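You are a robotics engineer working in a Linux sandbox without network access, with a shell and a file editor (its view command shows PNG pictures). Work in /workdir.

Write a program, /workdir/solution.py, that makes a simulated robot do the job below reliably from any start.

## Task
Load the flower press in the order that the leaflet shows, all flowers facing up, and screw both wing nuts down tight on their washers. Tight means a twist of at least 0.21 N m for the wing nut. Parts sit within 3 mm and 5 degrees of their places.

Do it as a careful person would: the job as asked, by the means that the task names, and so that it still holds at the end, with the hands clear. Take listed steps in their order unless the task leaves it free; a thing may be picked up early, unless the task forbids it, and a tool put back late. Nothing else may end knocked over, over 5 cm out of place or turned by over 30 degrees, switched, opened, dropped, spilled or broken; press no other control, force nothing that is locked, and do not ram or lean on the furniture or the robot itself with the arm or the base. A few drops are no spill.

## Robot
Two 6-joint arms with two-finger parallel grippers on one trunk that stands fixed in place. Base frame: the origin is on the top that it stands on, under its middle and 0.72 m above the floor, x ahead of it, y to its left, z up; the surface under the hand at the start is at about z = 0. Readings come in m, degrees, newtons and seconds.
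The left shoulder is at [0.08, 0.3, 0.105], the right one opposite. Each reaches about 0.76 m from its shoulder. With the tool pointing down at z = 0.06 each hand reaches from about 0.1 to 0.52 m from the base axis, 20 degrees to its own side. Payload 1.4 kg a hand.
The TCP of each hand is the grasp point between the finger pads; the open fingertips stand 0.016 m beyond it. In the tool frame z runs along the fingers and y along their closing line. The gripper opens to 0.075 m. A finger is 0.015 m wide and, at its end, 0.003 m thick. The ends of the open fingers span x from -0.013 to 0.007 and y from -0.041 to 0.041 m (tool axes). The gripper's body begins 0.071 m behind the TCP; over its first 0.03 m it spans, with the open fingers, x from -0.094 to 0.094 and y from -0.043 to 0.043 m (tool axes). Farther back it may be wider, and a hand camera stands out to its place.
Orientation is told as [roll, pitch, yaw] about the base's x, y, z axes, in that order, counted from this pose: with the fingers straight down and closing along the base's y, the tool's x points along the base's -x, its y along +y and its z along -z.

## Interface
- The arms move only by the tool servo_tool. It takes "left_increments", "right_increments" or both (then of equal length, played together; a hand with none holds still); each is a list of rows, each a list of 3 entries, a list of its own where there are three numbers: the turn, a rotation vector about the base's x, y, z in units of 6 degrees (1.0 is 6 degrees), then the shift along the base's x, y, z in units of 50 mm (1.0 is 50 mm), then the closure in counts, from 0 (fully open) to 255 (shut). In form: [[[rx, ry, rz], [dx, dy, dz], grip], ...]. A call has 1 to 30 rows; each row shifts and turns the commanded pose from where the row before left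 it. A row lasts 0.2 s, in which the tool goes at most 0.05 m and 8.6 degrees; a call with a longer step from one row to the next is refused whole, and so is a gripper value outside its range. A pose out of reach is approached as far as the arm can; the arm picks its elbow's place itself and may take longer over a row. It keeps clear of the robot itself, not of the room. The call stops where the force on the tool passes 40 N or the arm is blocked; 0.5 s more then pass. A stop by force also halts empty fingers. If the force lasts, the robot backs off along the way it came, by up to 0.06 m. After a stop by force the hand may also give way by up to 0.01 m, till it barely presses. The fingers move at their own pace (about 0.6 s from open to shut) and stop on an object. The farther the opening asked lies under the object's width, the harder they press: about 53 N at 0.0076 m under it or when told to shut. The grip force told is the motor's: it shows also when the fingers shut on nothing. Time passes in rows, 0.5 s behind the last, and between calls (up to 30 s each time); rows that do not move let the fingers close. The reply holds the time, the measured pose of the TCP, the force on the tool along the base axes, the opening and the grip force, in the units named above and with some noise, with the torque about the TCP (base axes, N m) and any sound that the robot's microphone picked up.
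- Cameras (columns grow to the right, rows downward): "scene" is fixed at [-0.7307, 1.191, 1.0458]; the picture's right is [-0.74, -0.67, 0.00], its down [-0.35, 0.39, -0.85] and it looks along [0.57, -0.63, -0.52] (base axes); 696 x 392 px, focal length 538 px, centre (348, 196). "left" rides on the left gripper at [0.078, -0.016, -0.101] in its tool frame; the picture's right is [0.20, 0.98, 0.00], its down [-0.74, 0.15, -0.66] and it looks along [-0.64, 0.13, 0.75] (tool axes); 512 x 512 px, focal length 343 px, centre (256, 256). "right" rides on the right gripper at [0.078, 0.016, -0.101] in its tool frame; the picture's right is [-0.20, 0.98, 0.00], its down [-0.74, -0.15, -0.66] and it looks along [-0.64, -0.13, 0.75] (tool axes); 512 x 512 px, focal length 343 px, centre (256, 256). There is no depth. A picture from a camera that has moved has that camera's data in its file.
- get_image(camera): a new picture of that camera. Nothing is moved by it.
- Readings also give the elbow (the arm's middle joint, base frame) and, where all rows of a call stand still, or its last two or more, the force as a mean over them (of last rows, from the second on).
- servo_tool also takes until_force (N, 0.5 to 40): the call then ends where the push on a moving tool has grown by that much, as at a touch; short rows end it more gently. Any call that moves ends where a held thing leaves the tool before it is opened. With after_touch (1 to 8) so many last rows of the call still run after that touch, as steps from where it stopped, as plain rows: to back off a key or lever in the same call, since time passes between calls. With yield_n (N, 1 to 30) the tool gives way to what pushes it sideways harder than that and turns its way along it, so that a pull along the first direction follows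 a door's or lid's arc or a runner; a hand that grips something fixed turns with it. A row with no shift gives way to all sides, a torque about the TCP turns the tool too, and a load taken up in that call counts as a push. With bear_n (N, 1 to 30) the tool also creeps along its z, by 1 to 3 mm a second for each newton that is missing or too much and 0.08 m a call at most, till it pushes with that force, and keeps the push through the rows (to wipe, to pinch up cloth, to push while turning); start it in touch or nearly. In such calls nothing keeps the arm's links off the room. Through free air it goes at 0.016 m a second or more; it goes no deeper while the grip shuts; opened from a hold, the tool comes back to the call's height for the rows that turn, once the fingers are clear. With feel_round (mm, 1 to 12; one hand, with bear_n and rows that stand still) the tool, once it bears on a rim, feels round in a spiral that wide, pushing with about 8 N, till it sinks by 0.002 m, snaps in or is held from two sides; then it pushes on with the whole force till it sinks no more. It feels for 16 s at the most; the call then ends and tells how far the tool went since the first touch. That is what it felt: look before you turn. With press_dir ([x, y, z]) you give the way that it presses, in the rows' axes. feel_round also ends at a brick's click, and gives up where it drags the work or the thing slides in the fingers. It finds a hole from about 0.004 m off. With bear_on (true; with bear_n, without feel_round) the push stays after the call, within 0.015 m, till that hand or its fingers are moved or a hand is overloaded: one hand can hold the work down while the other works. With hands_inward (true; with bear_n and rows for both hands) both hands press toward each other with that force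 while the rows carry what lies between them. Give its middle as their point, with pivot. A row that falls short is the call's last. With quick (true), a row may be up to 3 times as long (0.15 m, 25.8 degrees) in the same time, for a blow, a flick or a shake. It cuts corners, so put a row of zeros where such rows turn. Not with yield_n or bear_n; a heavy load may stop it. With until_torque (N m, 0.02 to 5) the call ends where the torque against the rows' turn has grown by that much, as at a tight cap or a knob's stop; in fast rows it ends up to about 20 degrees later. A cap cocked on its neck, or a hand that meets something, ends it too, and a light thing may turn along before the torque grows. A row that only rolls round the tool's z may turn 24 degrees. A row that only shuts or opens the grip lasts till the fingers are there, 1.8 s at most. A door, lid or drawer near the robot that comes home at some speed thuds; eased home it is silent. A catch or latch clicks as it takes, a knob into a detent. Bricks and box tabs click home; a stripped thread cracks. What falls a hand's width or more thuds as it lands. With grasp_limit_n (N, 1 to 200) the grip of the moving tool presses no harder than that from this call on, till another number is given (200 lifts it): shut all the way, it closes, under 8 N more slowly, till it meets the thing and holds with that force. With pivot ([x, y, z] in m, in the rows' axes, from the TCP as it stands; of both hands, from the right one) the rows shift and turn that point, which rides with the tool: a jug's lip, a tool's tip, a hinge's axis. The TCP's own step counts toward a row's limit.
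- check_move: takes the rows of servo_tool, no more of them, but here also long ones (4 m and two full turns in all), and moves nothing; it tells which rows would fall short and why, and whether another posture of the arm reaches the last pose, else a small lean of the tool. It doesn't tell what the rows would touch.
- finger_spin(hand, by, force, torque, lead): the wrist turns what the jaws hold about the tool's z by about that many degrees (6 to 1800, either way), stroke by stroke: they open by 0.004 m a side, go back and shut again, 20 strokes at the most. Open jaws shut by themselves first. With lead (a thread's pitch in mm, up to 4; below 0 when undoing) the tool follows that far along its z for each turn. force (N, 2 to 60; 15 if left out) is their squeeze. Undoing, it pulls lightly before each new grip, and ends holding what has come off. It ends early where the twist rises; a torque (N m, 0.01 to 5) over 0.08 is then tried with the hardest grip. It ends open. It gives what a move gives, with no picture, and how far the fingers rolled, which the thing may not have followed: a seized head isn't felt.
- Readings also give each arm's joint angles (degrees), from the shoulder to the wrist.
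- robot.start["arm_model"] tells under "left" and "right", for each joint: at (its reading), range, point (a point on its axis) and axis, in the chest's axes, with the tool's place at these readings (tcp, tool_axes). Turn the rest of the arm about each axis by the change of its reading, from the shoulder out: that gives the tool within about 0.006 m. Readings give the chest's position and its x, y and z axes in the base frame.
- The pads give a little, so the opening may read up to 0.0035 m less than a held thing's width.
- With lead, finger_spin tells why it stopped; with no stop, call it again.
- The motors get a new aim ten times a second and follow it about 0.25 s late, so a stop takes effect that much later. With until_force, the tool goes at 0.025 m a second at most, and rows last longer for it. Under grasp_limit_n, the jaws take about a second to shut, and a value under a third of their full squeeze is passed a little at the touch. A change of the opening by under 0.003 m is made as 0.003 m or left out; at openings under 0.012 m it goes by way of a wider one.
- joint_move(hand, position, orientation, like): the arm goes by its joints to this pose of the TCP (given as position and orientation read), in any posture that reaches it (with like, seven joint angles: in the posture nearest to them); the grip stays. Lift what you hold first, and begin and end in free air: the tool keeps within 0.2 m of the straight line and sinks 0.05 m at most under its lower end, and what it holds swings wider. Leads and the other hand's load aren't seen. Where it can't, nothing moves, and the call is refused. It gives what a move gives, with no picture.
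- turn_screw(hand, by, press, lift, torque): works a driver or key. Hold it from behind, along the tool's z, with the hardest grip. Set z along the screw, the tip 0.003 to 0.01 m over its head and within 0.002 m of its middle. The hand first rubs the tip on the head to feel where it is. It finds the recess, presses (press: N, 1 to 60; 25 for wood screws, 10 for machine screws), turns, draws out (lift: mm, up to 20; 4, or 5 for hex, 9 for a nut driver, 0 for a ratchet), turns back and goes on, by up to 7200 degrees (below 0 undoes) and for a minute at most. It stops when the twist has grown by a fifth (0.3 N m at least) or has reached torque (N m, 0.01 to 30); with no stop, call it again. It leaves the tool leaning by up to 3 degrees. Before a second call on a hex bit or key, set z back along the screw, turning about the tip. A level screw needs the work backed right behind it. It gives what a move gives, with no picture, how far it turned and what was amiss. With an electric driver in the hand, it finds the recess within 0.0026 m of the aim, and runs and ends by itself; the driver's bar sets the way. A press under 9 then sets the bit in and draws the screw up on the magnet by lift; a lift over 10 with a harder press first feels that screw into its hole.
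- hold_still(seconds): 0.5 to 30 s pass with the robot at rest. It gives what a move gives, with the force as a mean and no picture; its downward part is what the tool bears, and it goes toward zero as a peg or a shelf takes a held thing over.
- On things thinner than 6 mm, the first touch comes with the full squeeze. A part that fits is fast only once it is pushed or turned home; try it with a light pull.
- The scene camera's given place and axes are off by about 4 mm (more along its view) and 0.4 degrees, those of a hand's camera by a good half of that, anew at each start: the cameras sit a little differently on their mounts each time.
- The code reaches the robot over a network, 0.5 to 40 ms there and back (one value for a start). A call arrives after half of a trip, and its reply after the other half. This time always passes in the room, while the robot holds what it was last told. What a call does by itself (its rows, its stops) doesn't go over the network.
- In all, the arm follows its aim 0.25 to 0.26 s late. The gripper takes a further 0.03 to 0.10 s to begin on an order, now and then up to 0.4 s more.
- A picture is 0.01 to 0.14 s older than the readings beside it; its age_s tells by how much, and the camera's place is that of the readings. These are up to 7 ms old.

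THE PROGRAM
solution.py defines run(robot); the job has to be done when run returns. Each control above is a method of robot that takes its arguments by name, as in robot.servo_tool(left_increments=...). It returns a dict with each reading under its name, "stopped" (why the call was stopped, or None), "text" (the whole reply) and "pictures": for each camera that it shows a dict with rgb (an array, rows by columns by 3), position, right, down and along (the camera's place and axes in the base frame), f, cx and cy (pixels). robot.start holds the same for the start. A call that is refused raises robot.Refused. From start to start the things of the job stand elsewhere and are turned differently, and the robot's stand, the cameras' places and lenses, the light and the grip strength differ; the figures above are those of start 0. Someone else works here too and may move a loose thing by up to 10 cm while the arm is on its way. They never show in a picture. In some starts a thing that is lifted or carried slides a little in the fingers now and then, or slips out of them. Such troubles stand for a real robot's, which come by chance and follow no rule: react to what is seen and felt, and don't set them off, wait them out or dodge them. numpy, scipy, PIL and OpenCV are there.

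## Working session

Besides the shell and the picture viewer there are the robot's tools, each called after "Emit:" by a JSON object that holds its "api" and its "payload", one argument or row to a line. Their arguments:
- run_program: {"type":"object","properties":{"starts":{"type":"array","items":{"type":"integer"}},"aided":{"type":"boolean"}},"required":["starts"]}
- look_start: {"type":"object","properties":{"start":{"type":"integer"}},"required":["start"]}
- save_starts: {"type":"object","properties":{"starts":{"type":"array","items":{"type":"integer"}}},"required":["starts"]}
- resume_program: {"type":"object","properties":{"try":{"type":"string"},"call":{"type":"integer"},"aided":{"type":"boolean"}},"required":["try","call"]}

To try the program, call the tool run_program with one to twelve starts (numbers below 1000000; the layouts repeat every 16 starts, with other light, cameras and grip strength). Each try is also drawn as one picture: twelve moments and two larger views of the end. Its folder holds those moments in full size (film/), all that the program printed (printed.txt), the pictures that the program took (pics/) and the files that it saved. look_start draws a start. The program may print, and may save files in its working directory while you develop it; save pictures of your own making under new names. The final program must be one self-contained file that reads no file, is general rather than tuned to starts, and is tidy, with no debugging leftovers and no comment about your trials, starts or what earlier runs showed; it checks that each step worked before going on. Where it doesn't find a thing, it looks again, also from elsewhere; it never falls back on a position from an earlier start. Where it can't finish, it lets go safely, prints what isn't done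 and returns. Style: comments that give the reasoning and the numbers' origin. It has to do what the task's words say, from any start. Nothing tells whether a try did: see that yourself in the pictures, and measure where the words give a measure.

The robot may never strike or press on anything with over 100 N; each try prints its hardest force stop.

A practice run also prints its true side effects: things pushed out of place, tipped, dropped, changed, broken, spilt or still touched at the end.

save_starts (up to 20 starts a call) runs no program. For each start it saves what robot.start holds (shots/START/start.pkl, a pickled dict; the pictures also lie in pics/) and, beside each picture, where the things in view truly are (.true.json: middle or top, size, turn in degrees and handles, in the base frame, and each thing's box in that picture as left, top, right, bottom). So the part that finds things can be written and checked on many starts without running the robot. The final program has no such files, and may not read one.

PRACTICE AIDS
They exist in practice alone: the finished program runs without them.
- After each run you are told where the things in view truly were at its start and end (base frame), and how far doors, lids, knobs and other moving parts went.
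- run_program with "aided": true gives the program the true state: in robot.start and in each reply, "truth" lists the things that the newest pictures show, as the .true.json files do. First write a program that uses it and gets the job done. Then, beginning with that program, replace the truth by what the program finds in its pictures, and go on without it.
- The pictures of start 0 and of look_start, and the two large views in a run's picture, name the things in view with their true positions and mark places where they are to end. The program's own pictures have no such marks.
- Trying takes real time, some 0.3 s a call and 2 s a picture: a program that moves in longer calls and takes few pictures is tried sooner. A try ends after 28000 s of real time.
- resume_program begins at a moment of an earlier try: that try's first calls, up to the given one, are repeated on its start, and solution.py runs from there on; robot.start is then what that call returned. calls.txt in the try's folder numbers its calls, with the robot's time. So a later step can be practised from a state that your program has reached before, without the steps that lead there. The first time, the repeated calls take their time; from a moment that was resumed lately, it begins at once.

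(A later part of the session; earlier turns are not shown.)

```bash
cd /workdir; head -42 runs/016_start14/printed.txt | cut -c1-130
```

```text
[ 0.    0.   -0.33 -0.9   0.05  3.37]
card found [  0.12   0.11   0.03  -0.46 145.22  19.42] 0.76
s0   lifted [-0.12 -0.76 -0.3  -0.16 -1.87 -0.86] 0.12 0.0541 0.1
   over [ 5.21 -5.08 64.01] slip [ 0.96  0.29 -0.26  2.42  0.23 -6.12] 0.39 True
s3    entered [-0.45 -0.47 57.43] slip [-0.17 -0.82  0.3   0.52  0.37 -1.17] 0.31 True
   down [ 0.3  -1.91 20.53] slip [-3.03 -0.15 -0.08  1.42 -0.85 -2.41] 0.57 True
  placed [  2.99  -0.73 -89.69  -0.34   1.03  21.33] 0.58 expected 0.022 t 44.5
  press [  0.    -0.   -89.89   0.08   0.08   0.  ] 0.62
purple found [   0.14   -0.2     0.02   -0.05 -144.98   16.67] 0.85
s0   lifted [-0.22  0.13  0.11 -0.    0.39  0.36] 0.76 0.0538 4.6
   lay [ -6.46 146.67  26.95] slip [ 1.18 -1.14 -0.08 -0.04 -0.06  0.67] 0.84 True
s12 pink found [  -0.75   -0.42   -0.09   -0.08 -226.94   17.21] 0.74
s5   lifted [ 0.56 -0.24 -0.07 -0.32 -0.68  0.54] 0.63 0.0538 4.1
   lay [  -0.42 -144.69   20.78] slip [ 0.2   2.39 -0.07  0.13 -0.02 -2.92] 0.73 True
s2 pink found [   0.08   -0.21    0.13    0.56 -143.19   16.86] 0.87
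s9   lifted [-0.81  0.28 -0.82 -1.87 -2.03  0.97] 0.25 0.0538 5.7
   over [ 7.83 -1.33 62.02] slip [ 0.8  -1.01  1.27  1.88 -1.16 -2.22] 0.46 True
s12    entered [ 1.09 -1.19 61.8 ] slip [-0.72  0.39  0.11 -0.51 -0.71  1.81] 0.73 True
   down [-0.28  1.65 36.49] slip [ 3.37 -0.58 -0.46 -1.49 -0.55  5.4 ] 0.49 True
  placed [  0.19  -0.11 -90.31   0.1    0.23  20.72] 0.7 expected 0.024 t 158.3
  press [  0.    -0.   -90.07  -0.17   0.51   0.  ] 0.68
card found [  0.16  -0.11  -0.08  -0.39 227.16  19.31] 0.76
s2   lifted [-0.41 -0.01 -0.15 -0.46 -0.28 -0.15] 0.76 0.0538 6.8
   over [ 1.49  1.63 68.06] slip [ 0.01 -0.04 -0.   -0.02  0.02  0.04] 0.71 True
s4    entered [-1.26  1.81 58.45] slip [ 0.22  0.01  0.   -0.01 -0.02 -0.06] 0.69 True
   down [ 0.61  0.24 33.89] slip [-0.28  0.1  -0.02 -0.    0.02 -0.01] 0.62 True
  placed [  0.06   0.04 -90.69  -0.56   0.13  24.44] 0.67 expected 0.028 t 186.2
  press [ -0.    -0.   -90.05  -0.31   0.49   0.  ] 0.66
yellow found [  -0.84   -0.67   -0.18   -0.19 -308.78   17.25] 0.73
s0   lifted [ 0.24 -0.05  0.1  -0.11  0.13  0.4 ] 0.67 0.0538 5.8
   lay [   1.86 -144.77   24.32] slip [ 0.02  0.1  -0.04 -0.   -0.03  0.03] 0.72 True
s0 yellow found [   0.19   -0.22   -0.38    1.49 -144.9    16.87] 0.85
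s4   lifted [-0.17  0.14  0.42 -1.91 -1.27 -0.96] 0.81 0.0536 4.5
   over [ 0.53  1.13 67.04] slip [ 0.14 -0.03 -0.02  0.01 -0.02  0.01] 0.73 True
s6    entered [-0.34  0.28 55.97] slip [-0.01 -0.05  0.    0.    0.    0.03] 0.78 True
   down [ 0.22 -0.07 34.5 ] slip [ 0.07 -0.02  0.02 -0.16  0.    0.01] 0.67 True
  placed [  0.24  -0.07 -90.01  -0.15   0.09  26.57] 0.72 expected 0.03 t 241.3
  press [ -0.    -0.   -89.94  -0.3    0.17   0.  ] 0.69
card found [  0.17  -0.22   0.03  -0.44 309.22  19.37] 0.76
s0   lifted [-0.22  0.08 -0.13 -0.52  0.03 -0.09] 0.78 0.0538 5.9
   over [-0.56 -1.45 67.26] slip [-0.03 -0.01 -0.02 -0.01  0.02  0.02] 0.76 True
s4    entered [-0.04 -0.18 60.35] slip [ 0.05 -0.    0.01 -0.03 -0.01  0.04] 0.71 True
```

View /workdir/runs/016_start14/film.png

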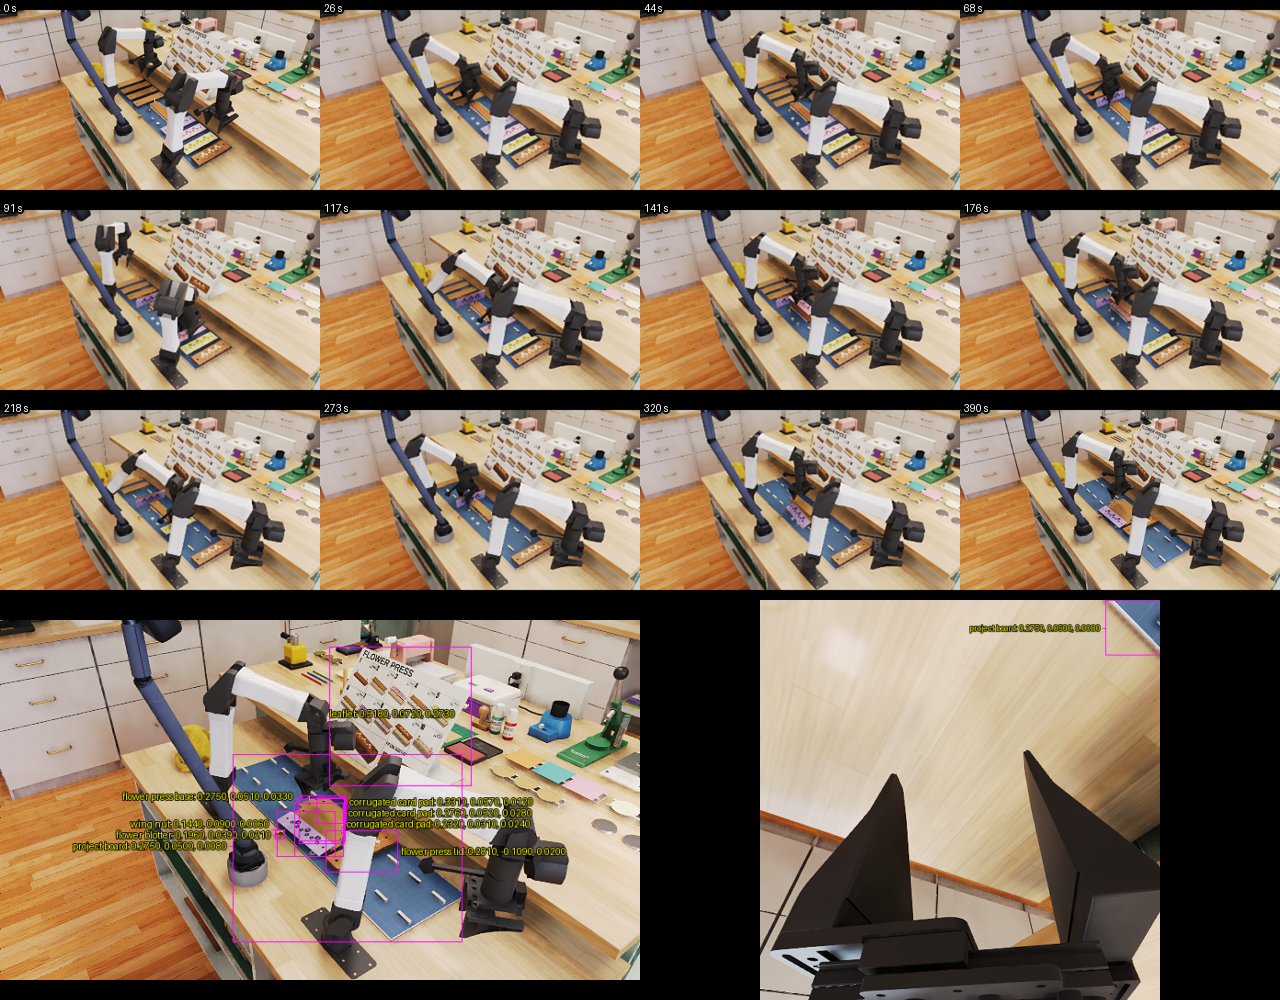

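```bash
cd /workdir; ls dev runs; wc -l dev/p*.py dev/dbg.py dev/e6.py; cat dev/p1_geom.py
```

```text
dev:
build.py
cal.pkl
dbg.py
e1.py
e2.py
e3.py
e4.py
e5.py
e6.py
lg.py
off.py
p1_geom.py
p2_view.py
p3_shape.py
p4_arm.py
sheet.py
t1.py
t10.py
t11.py
t12.py
t13.py
t14.py
t15.py
t16.py
t17.py
t2.py
t3.py
t4.py
t5.py
t6.py
t7.py
t8.py
t9.py
v0.py
v1.py

runs:
002_start1
003_start2
004_start1
004_start24
004_start6
005_start8
006_start8
007_start3
007_start8
008_start8
009_start8
010_start8
011_start8
012_start14
013_start14
014_start14
015_start14
016_start14
   91 dev/p1_geom.py
  219 dev/p2_view.py
  151 dev/p3_shape.py
  313 dev/p4_arm.py
   42 dev/dbg.py
   59 dev/e6.py
  875 total
import cv2
import numpy as np
from scipy.spatial.transform import Rotation

# ---------------------------------------------------------------------------
# Rigid motions, as 4 x 4 matrices. Lengths are in metres, angles in degrees
# unless they are part of a twist (rotation vector in radians, then a shift).
# ---------------------------------------------------------------------------

MM = 1e-3
EX, EY, EZ = np.eye(3)
FINGERS_DOWN = np.diag([-1.0, 1.0, -1.0])   # the tool's axes at orientation [0, 0, 0]


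def frame(rot=np.eye(3), pos=(0, 0, 0)):
    out = np.eye(4)
    out[:3, :3], out[:3, 3] = rot, pos
    return out


def shift(*vec):
    return frame(pos=np.hstack(vec))


def inverse(pose):
    return frame(pose[:3, :3].T, -pose[:3, :3].T @ pose[:3, 3])


def carry(pose, points):
    return np.asarray(points, float) @ pose[:3, :3].T + pose[:3, 3]


def unit(vec):
    vec = np.asarray(vec, float)
    return vec / np.maximum(np.linalg.norm(vec, axis=-1, keepdims=True), 1e-12)


def rotation(vec):
    return cv2.Rodrigues(np.asarray(vec, float))[0]


def rotation_vector(rot):
    return Rotation.from_matrix(rot).as_rotvec()


def twisted(twist, pivot=(0, 0, 0)):
    """The motion that turns by twist[:3] about pivot and shifts by twist[3:]."""
    rot = rotation(twist[:3])
    return frame(rot, pivot - rot @ pivot + twist[3:])


def turn(axis, degrees, pivot=(0, 0, 0)):
    return twisted(np.r_[unit(axis) * np.radians(degrees), 0, 0, 0], np.asarray(pivot, float))


def twist_between(start, goal):
    """The twist about the origin of start that takes it to goal."""
    return np.r_[rotation_vector(goal[:3, :3] @ start[:3, :3].T), goal[:3, 3] - start[:3, 3]]


def angle_between(a, b):
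    return np.degrees(np.arccos(np.clip(unit(a) @ unit(b), -1, 1)))


def heading(vec):
    return np.degrees(np.arctan2(vec[1], vec[0]))


def wrap(angle, period=360.0):
    return (angle + period / 2) % period - period / 2


def tool_pose(pos, yaw, pitch=0.0):
    """Fingers down at pos. A positive pitch swings the wrist over to the camera's side."""
    rot = turn(EZ, yaw)[:3, :3] @ turn(EY, -pitch)[:3, :3] @ FINGERS_DOWN
    return frame(rot, pos)


def tool_yaw(pose):
    return heading(pose[:3, 1]) - 90.0


def cross_matrix(vec):
    return np.array([[0, -vec[2], vec[1]], [vec[2], 0, -vec[0]], [-vec[1], vec[0], 0]])


def twist_moved(arm):
    """Re-expresses a twist about a point for a point that lies by arm from it."""
    out = np.eye(6)
    out[3:, :3] = -cross_matrix(arm)
    return out
```

```bash
cd /workdir/dev; cat p2_view.py
```

```text
# ---------------------------------------------------------------------------
# The kit. Everything is worked out in the mat's frame: origin on the table under
# the middle of the mat, x across it (away from the robot), y along it, z up.
# The sizes are those of the parts, measured against the mat's printed grid.
# ---------------------------------------------------------------------------

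MAT_HALF = np.array([0.120, 0.420])
MAT_TOP = 0.006
GRID = 0.020
RAIL_TOP = 0.015                 # the flat parts wait on low rails, clear of the mat
RAIL_ROWS = (0.145, 0.227, 0.309, 0.391, -0.145, -0.227, -0.309, -0.390)
HALF_LENGTH = 0.100              # of the base, the lid, the pads and the blotters
HOLE_SPAN = 0.083                # their holes and the bolts lie this far from the middle
HOLE_RADIUS = 0.0038


# ---------------------------------------------------------------------------
# Pictures
# ---------------------------------------------------------------------------

def sample(image, pixels):
    """Bilinear values at any array of pixel places; NaN outside the picture."""
    flat = np.clip(pixels.reshape(-1, 2), -1e4, 1e4).astype(np.float32)
    count = len(flat)
    flat = np.vstack([flat, np.zeros((1024 - count % 1024, 2), np.float32)]).reshape(-1, 1024, 2)
    out = cv2.remap(image, flat[..., 0], flat[..., 1], cv2.INTER_LINEAR,
                    borderMode=cv2.BORDER_CONSTANT, borderValue=(np.nan,) * 4)
    return out.reshape(-1, *image.shape[2:])[:count].reshape(*pixels.shape[:-1], *image.shape[2:])


def grown(mask, size):
    """A mask grown by size pixels, or shrunk if size is negative."""
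    kernel = cv2.getStructuringElement(cv2.MORPH_ELLIPSE, (2 * abs(size) + 1,) * 2)
    return (cv2.dilate if size > 0 else cv2.erode)(mask.astype(np.uint8), kernel) > 0


def tukey(residual, scale):
    return np.clip(1 - (residual / scale) ** 2, 0, 1) ** 2


class View:
    """A picture and the pose of its camera (axes: right, down, along)."""

    def __init__(self, picture):
        self.rgb = np.asarray(picture["rgb"], np.float32)
        self.f = picture["f"]
        self.centre = np.array([picture["cx"], picture["cy"]]) - 0.5   # pixel middles are whole numbers
        u, _, vt = np.linalg.svd(np.array([picture["right"], picture["down"], picture["along"]]).T)
        self.told = frame(u @ vt, picture["position"])
        self.pose = self.told
        self.fixed = False           # whether the pose was measured on the grid
        self.smooth = cv2.GaussianBlur(self.rgb, (0, 0), 0.8)
        red, green, blue = np.moveaxis(self.smooth + 8, 2, 0)
        # Ratios of the colour channels don't depend on how bright the light is. The mat
        # has 0.25 (in glare) to 0.8 of this one; white, purple and wood have under 0.1.
        self.blueness = np.log((green + blue) / 2 / red)
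        self.on_mat = (self.blueness > 0.17) & (blue > 1.05 * green) & (blue > 45)
        self.clear = np.zeros(self.rgb.shape[:2], bool)   # the pixels that the hand does not hide
        self.clear[3:-3, 3:-3] = True

    def shows(self, pixels):
        cols, rows = np.moveaxis(np.clip(pixels.round(), 0, np.array(self.clear.shape[::-1]) - 1).astype(int), -1, 0)
        return self.clear[rows, cols]

    @property
    def eye(self):
        return self.pose[:3, 3]

    def project(self, points, pose=None):
        pose = self.pose if pose is None else pose
        local = (np.asarray(points, float) - pose[:3, 3]) @ pose[:3, :3]
        return local[..., :2] / np.maximum(local[..., 2:], 1e-3) * self.f + self.centre

    def rays(self, pixels, pose=None):
        pose = self.pose if pose is None else pose
        flat = (np.asarray(pixels, float) - self.centre) / self.f
        return np.concatenate([flat, np.ones(flat.shape[:-1] + (1,))], -1) @ pose[:3, :3].T

    def on_plane(self, pixels, height, pose=None):
        pose = self.pose if pose is None else pose
        rays = self.rays(pixels, pose)
        return pose[:3, 3] + rays * ((height - pose[2, 3]) / np.minimum(rays[..., 2:], -1e-3))

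    def pixel_jacobian(self, points, normals, pivot, pose=None):
        """How far the points' images go along normals for a twist of the points about pivot."""
        pose = self.pose if pose is None else pose
        local = (points - pose[:3, 3]) @ pose[:3, :3]
        slope = np.c_[normals, -(normals * local[:, :2]).sum(1) / local[:, 2]] * (self.f / local[:, 2:])
        slope = slope @ pose[:3, :3].T
        return np.c_[np.cross(points - pivot, slope), slope]

    def line_normals(self, points, tangents, pose=None):
        pixels = self.project(points, pose)
        along = unit(self.project(points + tangents * MM, pose) - pixels)
        return pixels, np.c_[along[:, 1], -along[:, 0]]


class GridLines:
    """The thin light lines of the mat's grid in one picture. They give the camera's true pose
    to about 0.1 mm, where the motors' readings are off by up to 20 mm and 6 degrees."""

    def __init__(self, view):
        self.view = view
        level = cv2.GaussianBlur(np.log(view.rgb @ np.float32([0.6, 0.4, 0]) + 15), (0, 0), 1.3)
        gx, gy = cv2.Sobel(level, -1, 1, 0) / 8, cv2.Sobel(level, -1, 0, 1) / 8
        xx, yy, xy = (cv2.Sobel(level, -1, *order) / 4 for order in ((2, 0), (0, 2), (1, 1)))
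        spread = np.hypot((xx - yy) / 2, xy)
        across, along = (xx + yy) / 2 - spread, (xx + yy) / 2 + spread   # principal curvatures
        angle = 0.5 * np.arctan2(2 * xy, xx - yy) + np.pi / 2
        nx, ny = np.cos(angle), np.sin(angle)
        step = -(gx * nx + gy * ny) / np.minimum(across, -1e-9)          # to the line's crest
        # Sharpened edges have bright fringes that would pass for lines: stay 5 px inside the blue.
        inside = grown(grown(view.on_mat, 1), -6)
        inside[:4] = inside[-4:] = inside[:, :4] = inside[:, -4:] = False
        grain = np.median(np.abs(along[inside])) + 1e-6 if inside.any() else 1.0
        crest = (inside & (np.abs(step * nx) < 0.55) & (np.abs(step * ny) < 0.55)
                 & (-across > 3 * grain) & (np.abs(along) < -0.5 * across))
        rows, cols = np.nonzero(crest)
        self.pixels = np.c_[cols + (step * nx)[crest], rows + (step * ny)[crest]]
        self.tangents = np.c_[-ny[crest], nx[crest]]
        self.weights = np.minimum(-across[crest] / grain / 8, 1)

    def sorted_by_axis(self, pose):
        """The crest pixels that run along the grid, and which coordinate is constant on each."""
        spots = self.view.on_plane(self.pixels, MAT_TOP, pose)
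        runs = np.abs(unit(self.view.on_plane(self.pixels + self.tangents, MAT_TOP, pose) - spots))
        axis = (runs[:, 0] > runs[:, 1]).astype(int)
        keep = (runs[:, :2].min(1) < 0.33) & (np.linalg.norm(spots - pose[:3, 3], axis=1) < 0.55)
        return self.pixels[keep], axis[keep], self.weights[keep]

    def search(self, pose):
        """From a rough pose: the tilt, turn and height at which the lines repeat every 20 mm."""
        pixels, axis, weights = self.sorted_by_axis(pose)
        if len(pixels) < 200:
            return None
        some = np.linspace(0, len(pixels) - 1, 700).astype(int)
        rays, axis, weights = self.view.rays(pixels[some], pose), axis[some], weights[some]
        weights = np.stack([weights * (axis == 0), weights * (axis == 1)], 1).astype(np.complex64)
        # Steps of 1.75 degrees and 2 % keep the lines within a third of a square over the picture.
        heights = (pose[2, 3] - MAT_TOP) * np.exp(np.arange(-0.14, 0.141, 0.02))
        steps = np.radians(np.arange(-8.75, 8.8, 1.75))
        best = (0.0,)
        for vec in np.stack(np.meshgrid(steps, steps, steps), -1).reshape(-1, 3):
            turned = rays @ rotation(vec).T
            slope = np.where(axis, turned[:, 1], turned[:, 0]) / -turned[:, 2]
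            phase = (2 * np.pi / GRID * np.outer(heights, slope)).astype(np.float32)
            sums = (np.cos(phase) + 1j * np.sin(phase)) @ weights
            k = np.abs(sums).sum(1).argmax()
            if np.abs(sums[k]).sum() > best[0]:
                best = (np.abs(sums[k]).sum(), vec, heights[k], -np.angle(sums[k]) / (2 * np.pi) * GRID)
        _, vec, height, place = best
        place = place + np.round((pose[:2, 3] - place) / GRID) * GRID
        return frame(rotation(vec) @ pose[:3, :3], [*place, height + MAT_TOP])

    def fit(self, pose):
        """Refines a pose that is good to a third of a square. Returns it with its information
        matrix (for a twist about the camera), or None if the lines don't bear it out."""
        pixels, axis, weights = self.sorted_by_axis(pose)
        if len(pixels) < 150:
            return None
        index, tangents = np.arange(len(axis)), np.eye(3)[1 - axis]
        damping = np.diag([np.radians(2) ** -2] * 3 + [0.01 ** -2] * 3)
        for scale in (8, 6, 4, 2.5, 1.5, 1.2, 1.0, 1.0):
            spots = self.view.on_plane(pixels, MAT_TOP, pose)
            spots[index, axis] = np.round(spots[index, axis] / GRID) * GRID
            expected, normals = self.view.line_normals(spots, tangents, pose)
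            miss = ((pixels - expected) * normals).sum(1)
            trust = weights * tukey(miss, scale) * (np.abs(spots[:, :2]) < MAT_HALF - 0.005).all(1)
            jac = -self.view.pixel_jacobian(spots, normals, pose[:3, 3], pose)
            normal = jac.T @ (jac * trust[:, None])
            pose = twisted(np.linalg.solve(normal + damping, jac.T @ (trust * miss)), pose[:3, 3]) @ pose
        # Chance alone puts about a sixth of the weight within a pixel of a line; a true fit 0.7.
        if trust.sum() < 0.45 * weights.sum() or min(trust[axis == 0].sum(), trust[axis == 1].sum()) < 25:
            return None
        return pose, normal   # as if each pixel were good to 1 px: neighbours' errors go together


def bare_mat(spots):
    """Whether the blue of the mat shows at these places while the kit is laid out."""
    x, y = np.abs(spots[..., 0]), spots[..., 1]
    press = (x < 0.033) & (np.abs(y) < 0.104)   # with its cradle
    parts = (x < HALF_LENGTH) & (np.abs(y[..., None] - RAIL_ROWS).min(-1) < 0.027)
    return (x < MAT_HALF[0]) & (np.abs(y) < MAT_HALF[1]) & ~press & ~parts


def right_square(view, pose, reach=3):
    """The grid repeats, so it leaves whole squares open. The mat's outline, the press and the
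    rows of parts settle that. Returns the pose and the lead of the best choice, in samples."""
    pixels = np.stack(np.meshgrid(np.arange(2, 512, 4), np.arange(2, 380, 4)), -1).reshape(-1, 2)
    lit = view.smooth[pixels[:, 1], pixels[:, 0]].max(1) > 25
    votes = np.where(view.blueness[pixels[:, 1], pixels[:, 0]] > 0.17, 1.0, -1.0) * lit
    spots = view.on_plane(pixels, 0.012, pose)[:, :2]   # between the mat's height and the parts'
    steps = np.arange(-reach, reach + 1) * GRID
    scores = sorted((votes[bare_mat(spots + [dx, dy])].sum(), dx, dy) for dx in steps for dy in steps)
    return shift(*scores[-1][1:], 0) @ pose, scores[-1][0] - scores[-2][0]


def find_mat(scene):
    """The mat's pose in the base frame, to a centimetre or two, from the fixed camera: where the
    pattern of dark blue between light parts fits best, seen from above. None if it fits nowhere."""
    cell = 0.004
    xs, ys = np.arange(-0.15, 0.75, cell), np.arange(-1.0, 1.0, cell)
    ground = np.stack(np.broadcast_arrays(xs[:, None], ys[None, :], 0.012), -1)
    rgb = np.log(np.nan_to_num(sample(scene.smooth, scene.project(ground)), nan=100) + 15)
    darkness = cv2.GaussianBlur(rgb[..., 0], (0, 0), 0.05 / cell) - rgb[..., 0]
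    votes = np.clip(darkness, -0.4, 0.4) + np.clip(rgb[..., 2] - rgb[..., 0], -0.1, 0.4)
    reach = int(np.hypot(*MAT_HALF) / cell) + 8
    grid = np.stack(np.meshgrid(*[np.arange(-reach, reach + 1) * cell] * 2, indexing="ij"), -1)
    best = (-np.inf,)
    for yaw in np.arange(-30, 30.1, 1.0):
        spots = grid @ turn(EZ, yaw)[:2, :2]
        blue, near = bare_mat(spots), (np.abs(spots) < MAT_HALF + 0.025).all(-1)
        pattern = blue / blue.sum() - (near & ~blue) / (near & ~blue).sum()
        score = cv2.filter2D(votes, -1, pattern.astype(np.float32), borderType=cv2.BORDER_CONSTANT)
        i, j = np.unravel_index(score.argmax(), score.shape)
        best = max(best, (score[i, j], yaw, xs[i], ys[j]))
    return shift(best[2], best[3], 0) @ turn(EZ, best[1]) if best[0] > 0.15 else None
```

```bash
cd /workdir/dev; cat p3_shape.py
```

```text
# ---------------------------------------------------------------------------
# Shapes, and fitting their outlines to the edges in pictures
# ---------------------------------------------------------------------------

def ring(radius, z, x=0.0, count=24):
    angles = np.linspace(0, 2 * np.pi, count, endpoint=False)
    return np.c_[x + radius * np.cos(angles), radius * np.sin(angles), np.full(count, z)]


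class Shape:
    """A thing in its own frame: convex pieces, given by their corners, and the rims of its holes,
    each running anticlockwise when seen from the side on which it shows."""

    def __init__(self, pieces, rims=(), plain=False):
        self.pieces, self.rims = list(pieces), list(rims)
        self.plain = plain           # whether its colour stays the same from the edge inward

    def hulls(self, view, pose):
        """Each piece's silhouette, as a loop of its corners."""
        loops = []
        for piece in self.pieces:
            points = carry(pose, piece)
            order = cv2.convexHull(view.project(points).astype(np.float32), returnPoints=False)
            loops.append(points[order[:, 0]])
        return loops

    def mask(self, view, pose):
        out = np.zeros(view.rgb.shape[:2], np.uint8)
        for loop in self.hulls(view, pose):
            cv2.fillConvexPoly(out, np.clip(view.project(loop), -4000, 4000).round().astype(np.int32), 1)
        return out > 0

    def outline(self, view, pose, spacing=3.0):
        """Points on the visible outline, their pixels, and the normals there, away from the thing."""
        loops = self.hulls(view, pose)
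        for rim in self.rims:
            rim = carry(pose, rim)
            if np.cross(rim[1] - rim[0], rim[2] - rim[1]) @ (view.eye - rim[0]) > 0:
                loops.append(rim)
        corners = [view.project(loop) for loop in loops]
        sides = [np.roll(loop, -1, 0) - loop for loop in corners]
        outward = [unit(side[:, ::-1] * [1, -1]) for side in sides]
        found = []
        for k, loop in enumerate(loops):
            ends = np.r_[0, np.cumsum(np.minimum(np.linalg.norm(sides[k], axis=1), 900))]
            gap = spacing if k < len(self.pieces) else spacing / 2.5
            stations = np.arange(gap / 2, ends[-1], gap)
            side = np.searchsorted(ends, stations) - 1
            share = ((stations - ends[side]) / (ends[side + 1] - ends[side]))[:, None]
            points = loop[side] * (1 - share) + loop[(side + 1) % len(loop)] * share
            pixels = view.project(points)
            keep = np.ones(len(points), bool)
            for other in range(len(self.pieces) if k < len(self.pieces) else 0):
                if other != k:
                    keep &= (pixels @ outward[other].T - (corners[other] * outward[other]).sum(1)).max(1) > 0.5
            found.append(np.c_[points, pixels, outward[k][side]][keep])
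        found = np.vstack(found)
        return found[:, :3], found[:, 3:5], found[:, 5:]


def nearest_edges(view, pixels, normals, reach, plain):
    """Along each normal, the offset to the likeliest edge within reach pixels, and its weight."""
    steps = np.arange(-reach - 3, reach + 1.6, 0.5)
    line = pixels[:, None] + steps[:, None] * normals[:, None]
    beside = normals[:, None, ::-1] * [0.8, -0.8]
    profile = sum(sample(view.rgb, line + k * beside) for k in (-1, 0, 1)) / 3
    slope = np.nan_to_num(np.linalg.norm(profile[:, 5:-1] - profile[:, 3:-3], axis=2))
    steps, before, peak, after = steps[5:-3], slope[:, :-2], slope[:, 1:-1], slope[:, 2:]
    strength = peak / (peak + 20) * ((peak >= before) & (peak > after) & (peak > 5))
    if plain:
        deep = np.log(sample(view.smooth, pixels - (reach + 4) * normals) + 20)
        strength = strength * np.nan_to_num(
            1 / (1 + (np.linalg.norm(np.log(profile[:, 1:-7] + 20) - deep[:, None], axis=2) / 0.3) ** 2))
    row, best = np.arange(len(pixels)), (strength * np.exp(-0.5 * (steps / reach) ** 2)).argmax(1)
    before, peak, after = before[row, best], peak[row, best], after[row, best]
    offsets = steps[best] + 0.25 * (after - before) / np.maximum(2 * peak - before - after, 1e-3)
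    # The pictures' gamma makes the brighter side of an edge look wider, by up to 0.4 px.
    inner, outer = (np.nan_to_num(profile[row, best + k].sum(1)) + 30 for k in (2, 8))
    return offsets - EDGE_BIAS * (inner - outer) / (inner + outer), strength[row, best]


EDGE_BIAS = 0.6


class Fit:
    """A shape's pose fitted to its outline in some pictures, starting from a guess. The guess
    counts as a measurement too: spread tells how good it is (degrees, then metres, in its own axes)."""

    def __init__(self, shape, guess, views, spread, reaches=(6, 4, 2.5, 1.5), ignore=None):
        axes = np.kron(np.eye(2), guess[:3, :3])
        sigma = np.maximum(np.r_[np.radians(spread[:3]), spread[3:]], 1e-6)
        prior = axes @ np.diag(sigma ** -2.0) @ axes.T
        pose = guess
        for reach in reaches:
            jac, offsets, weights = np.zeros((0, 6)), np.zeros(0), np.zeros(0)
            for view in views:
                points, pixels, normals = shape.outline(view, pose)
                keep = view.shows(pixels) if ignore is None else ~ignore(points, pixels, view)
                found = nearest_edges(view, pixels[keep], normals[keep], reach, shape.plain)
                jac = np.vstack([jac, view.pixel_jacobian(points[keep], normals[keep], pose[:3, 3])])
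                offsets, weights = np.r_[offsets, found[0]], np.r_[weights, found[1]]
            step = np.zeros(6)
            for scale in (2.0, 1.0, 0.7, 0.6):
                trust = weights * tukey(offsets - jac @ step, scale * reach)
                self.information = jac.T @ (jac * trust[:, None])
                step = np.linalg.solve(self.information + prior,
                                       jac.T @ (trust * offsets) + prior @ twist_between(pose, guess))
            pose = twisted(step, pose[:3, 3]) @ pose
        self.pose, self.count = pose, len(offsets)
        # The share of the outline that lies on an edge: about 0.15 by chance, 0.5 to 0.8 when right.
        self.support = (weights * tukey(offsets - jac @ step, 1.5)).sum() / max(self.count, 1)


def strip_shape(width):
    """The top face of a flat part, with its two holes."""
    face = np.array([[x, y, 0] for x in (-HALF_LENGTH, HALF_LENGTH) for y in (-width / 2, width / 2)])
    return Shape([face], [ring(HOLE_RADIUS, 0, x) for x in (-HOLE_SPAN, HOLE_SPAN)], plain=True)


# A finger in cross sections, in mm in the tool's frame: z, its back edge's x, its front edge's x,
# its inner face (from the half opening) and its outer face. Measured with the other hand's camera.
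FINGER = np.array([[16, -4.9, 4.3, 0, 2.3], [14.5, -6.9, 6.3, 0, 2.4], [5, -15.3, 6.3, 0, 4.1],
                   [-20, -37, 6.3, 0.5, 12], [-35, -53, 6.3, 1.5, 21], [-43, -66, 6.3, 2, 27],
                   [-50, -95, 6.3, 2, 27], [-62, -95, 6.3, 2, 27]]) * MM
TIP = FINGER[0, 0]


def finger_shape(opening, cuts=None):
    """Both fingers, each as a stack of convex slices between the given cross sections."""
    cuts = cuts or [(k, k + 1) for k in range(len(FINGER) - 1)]
    return Shape([np.array([[x, side * (opening / 2 + y), z] for z, *section in FINGER[first:last + 1]
                            for x in section[:2] for y in section[2:]])
                  for side in (-1, 1) for first, last in cuts])


def upright_prism(radius, *heights):
    return np.vstack([ring(radius, z, count=32) for z in heights])


# The wing nut: origin in the middle of its seating face, z along its bore, x along its wings.
WING = np.array([[5, 1.8], [8.4, 1.7], [14.5, 6.7], [16.2, 11.7], [15.3, 15.6], [12.1, 16.7], [9, 15],
                 [5.5, 9.2]]) * MM
WING_TIP = WING[3]
NUT = Shape([np.vstack([ring(6.9 * MM, 0), ring(5.7 * MM, 8.3 * MM)])]
            + [np.array([[side * x, y, z] for x, z in WING for y in (-1.3 * MM, 1.3 * MM)]) for side in (-1, 1)])
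WASHER_THICKNESS = 1.6 * MM
WASHER = Shape([ring(9.05 * MM, 0, count=32)], [ring(3.45 * MM, 0)], plain=False)   # its top face
BOLT_TIP = Shape([ring(2.05 * MM, 0)])
BOLT_TOP, BASE_TOP = 0.059, 0.018
```

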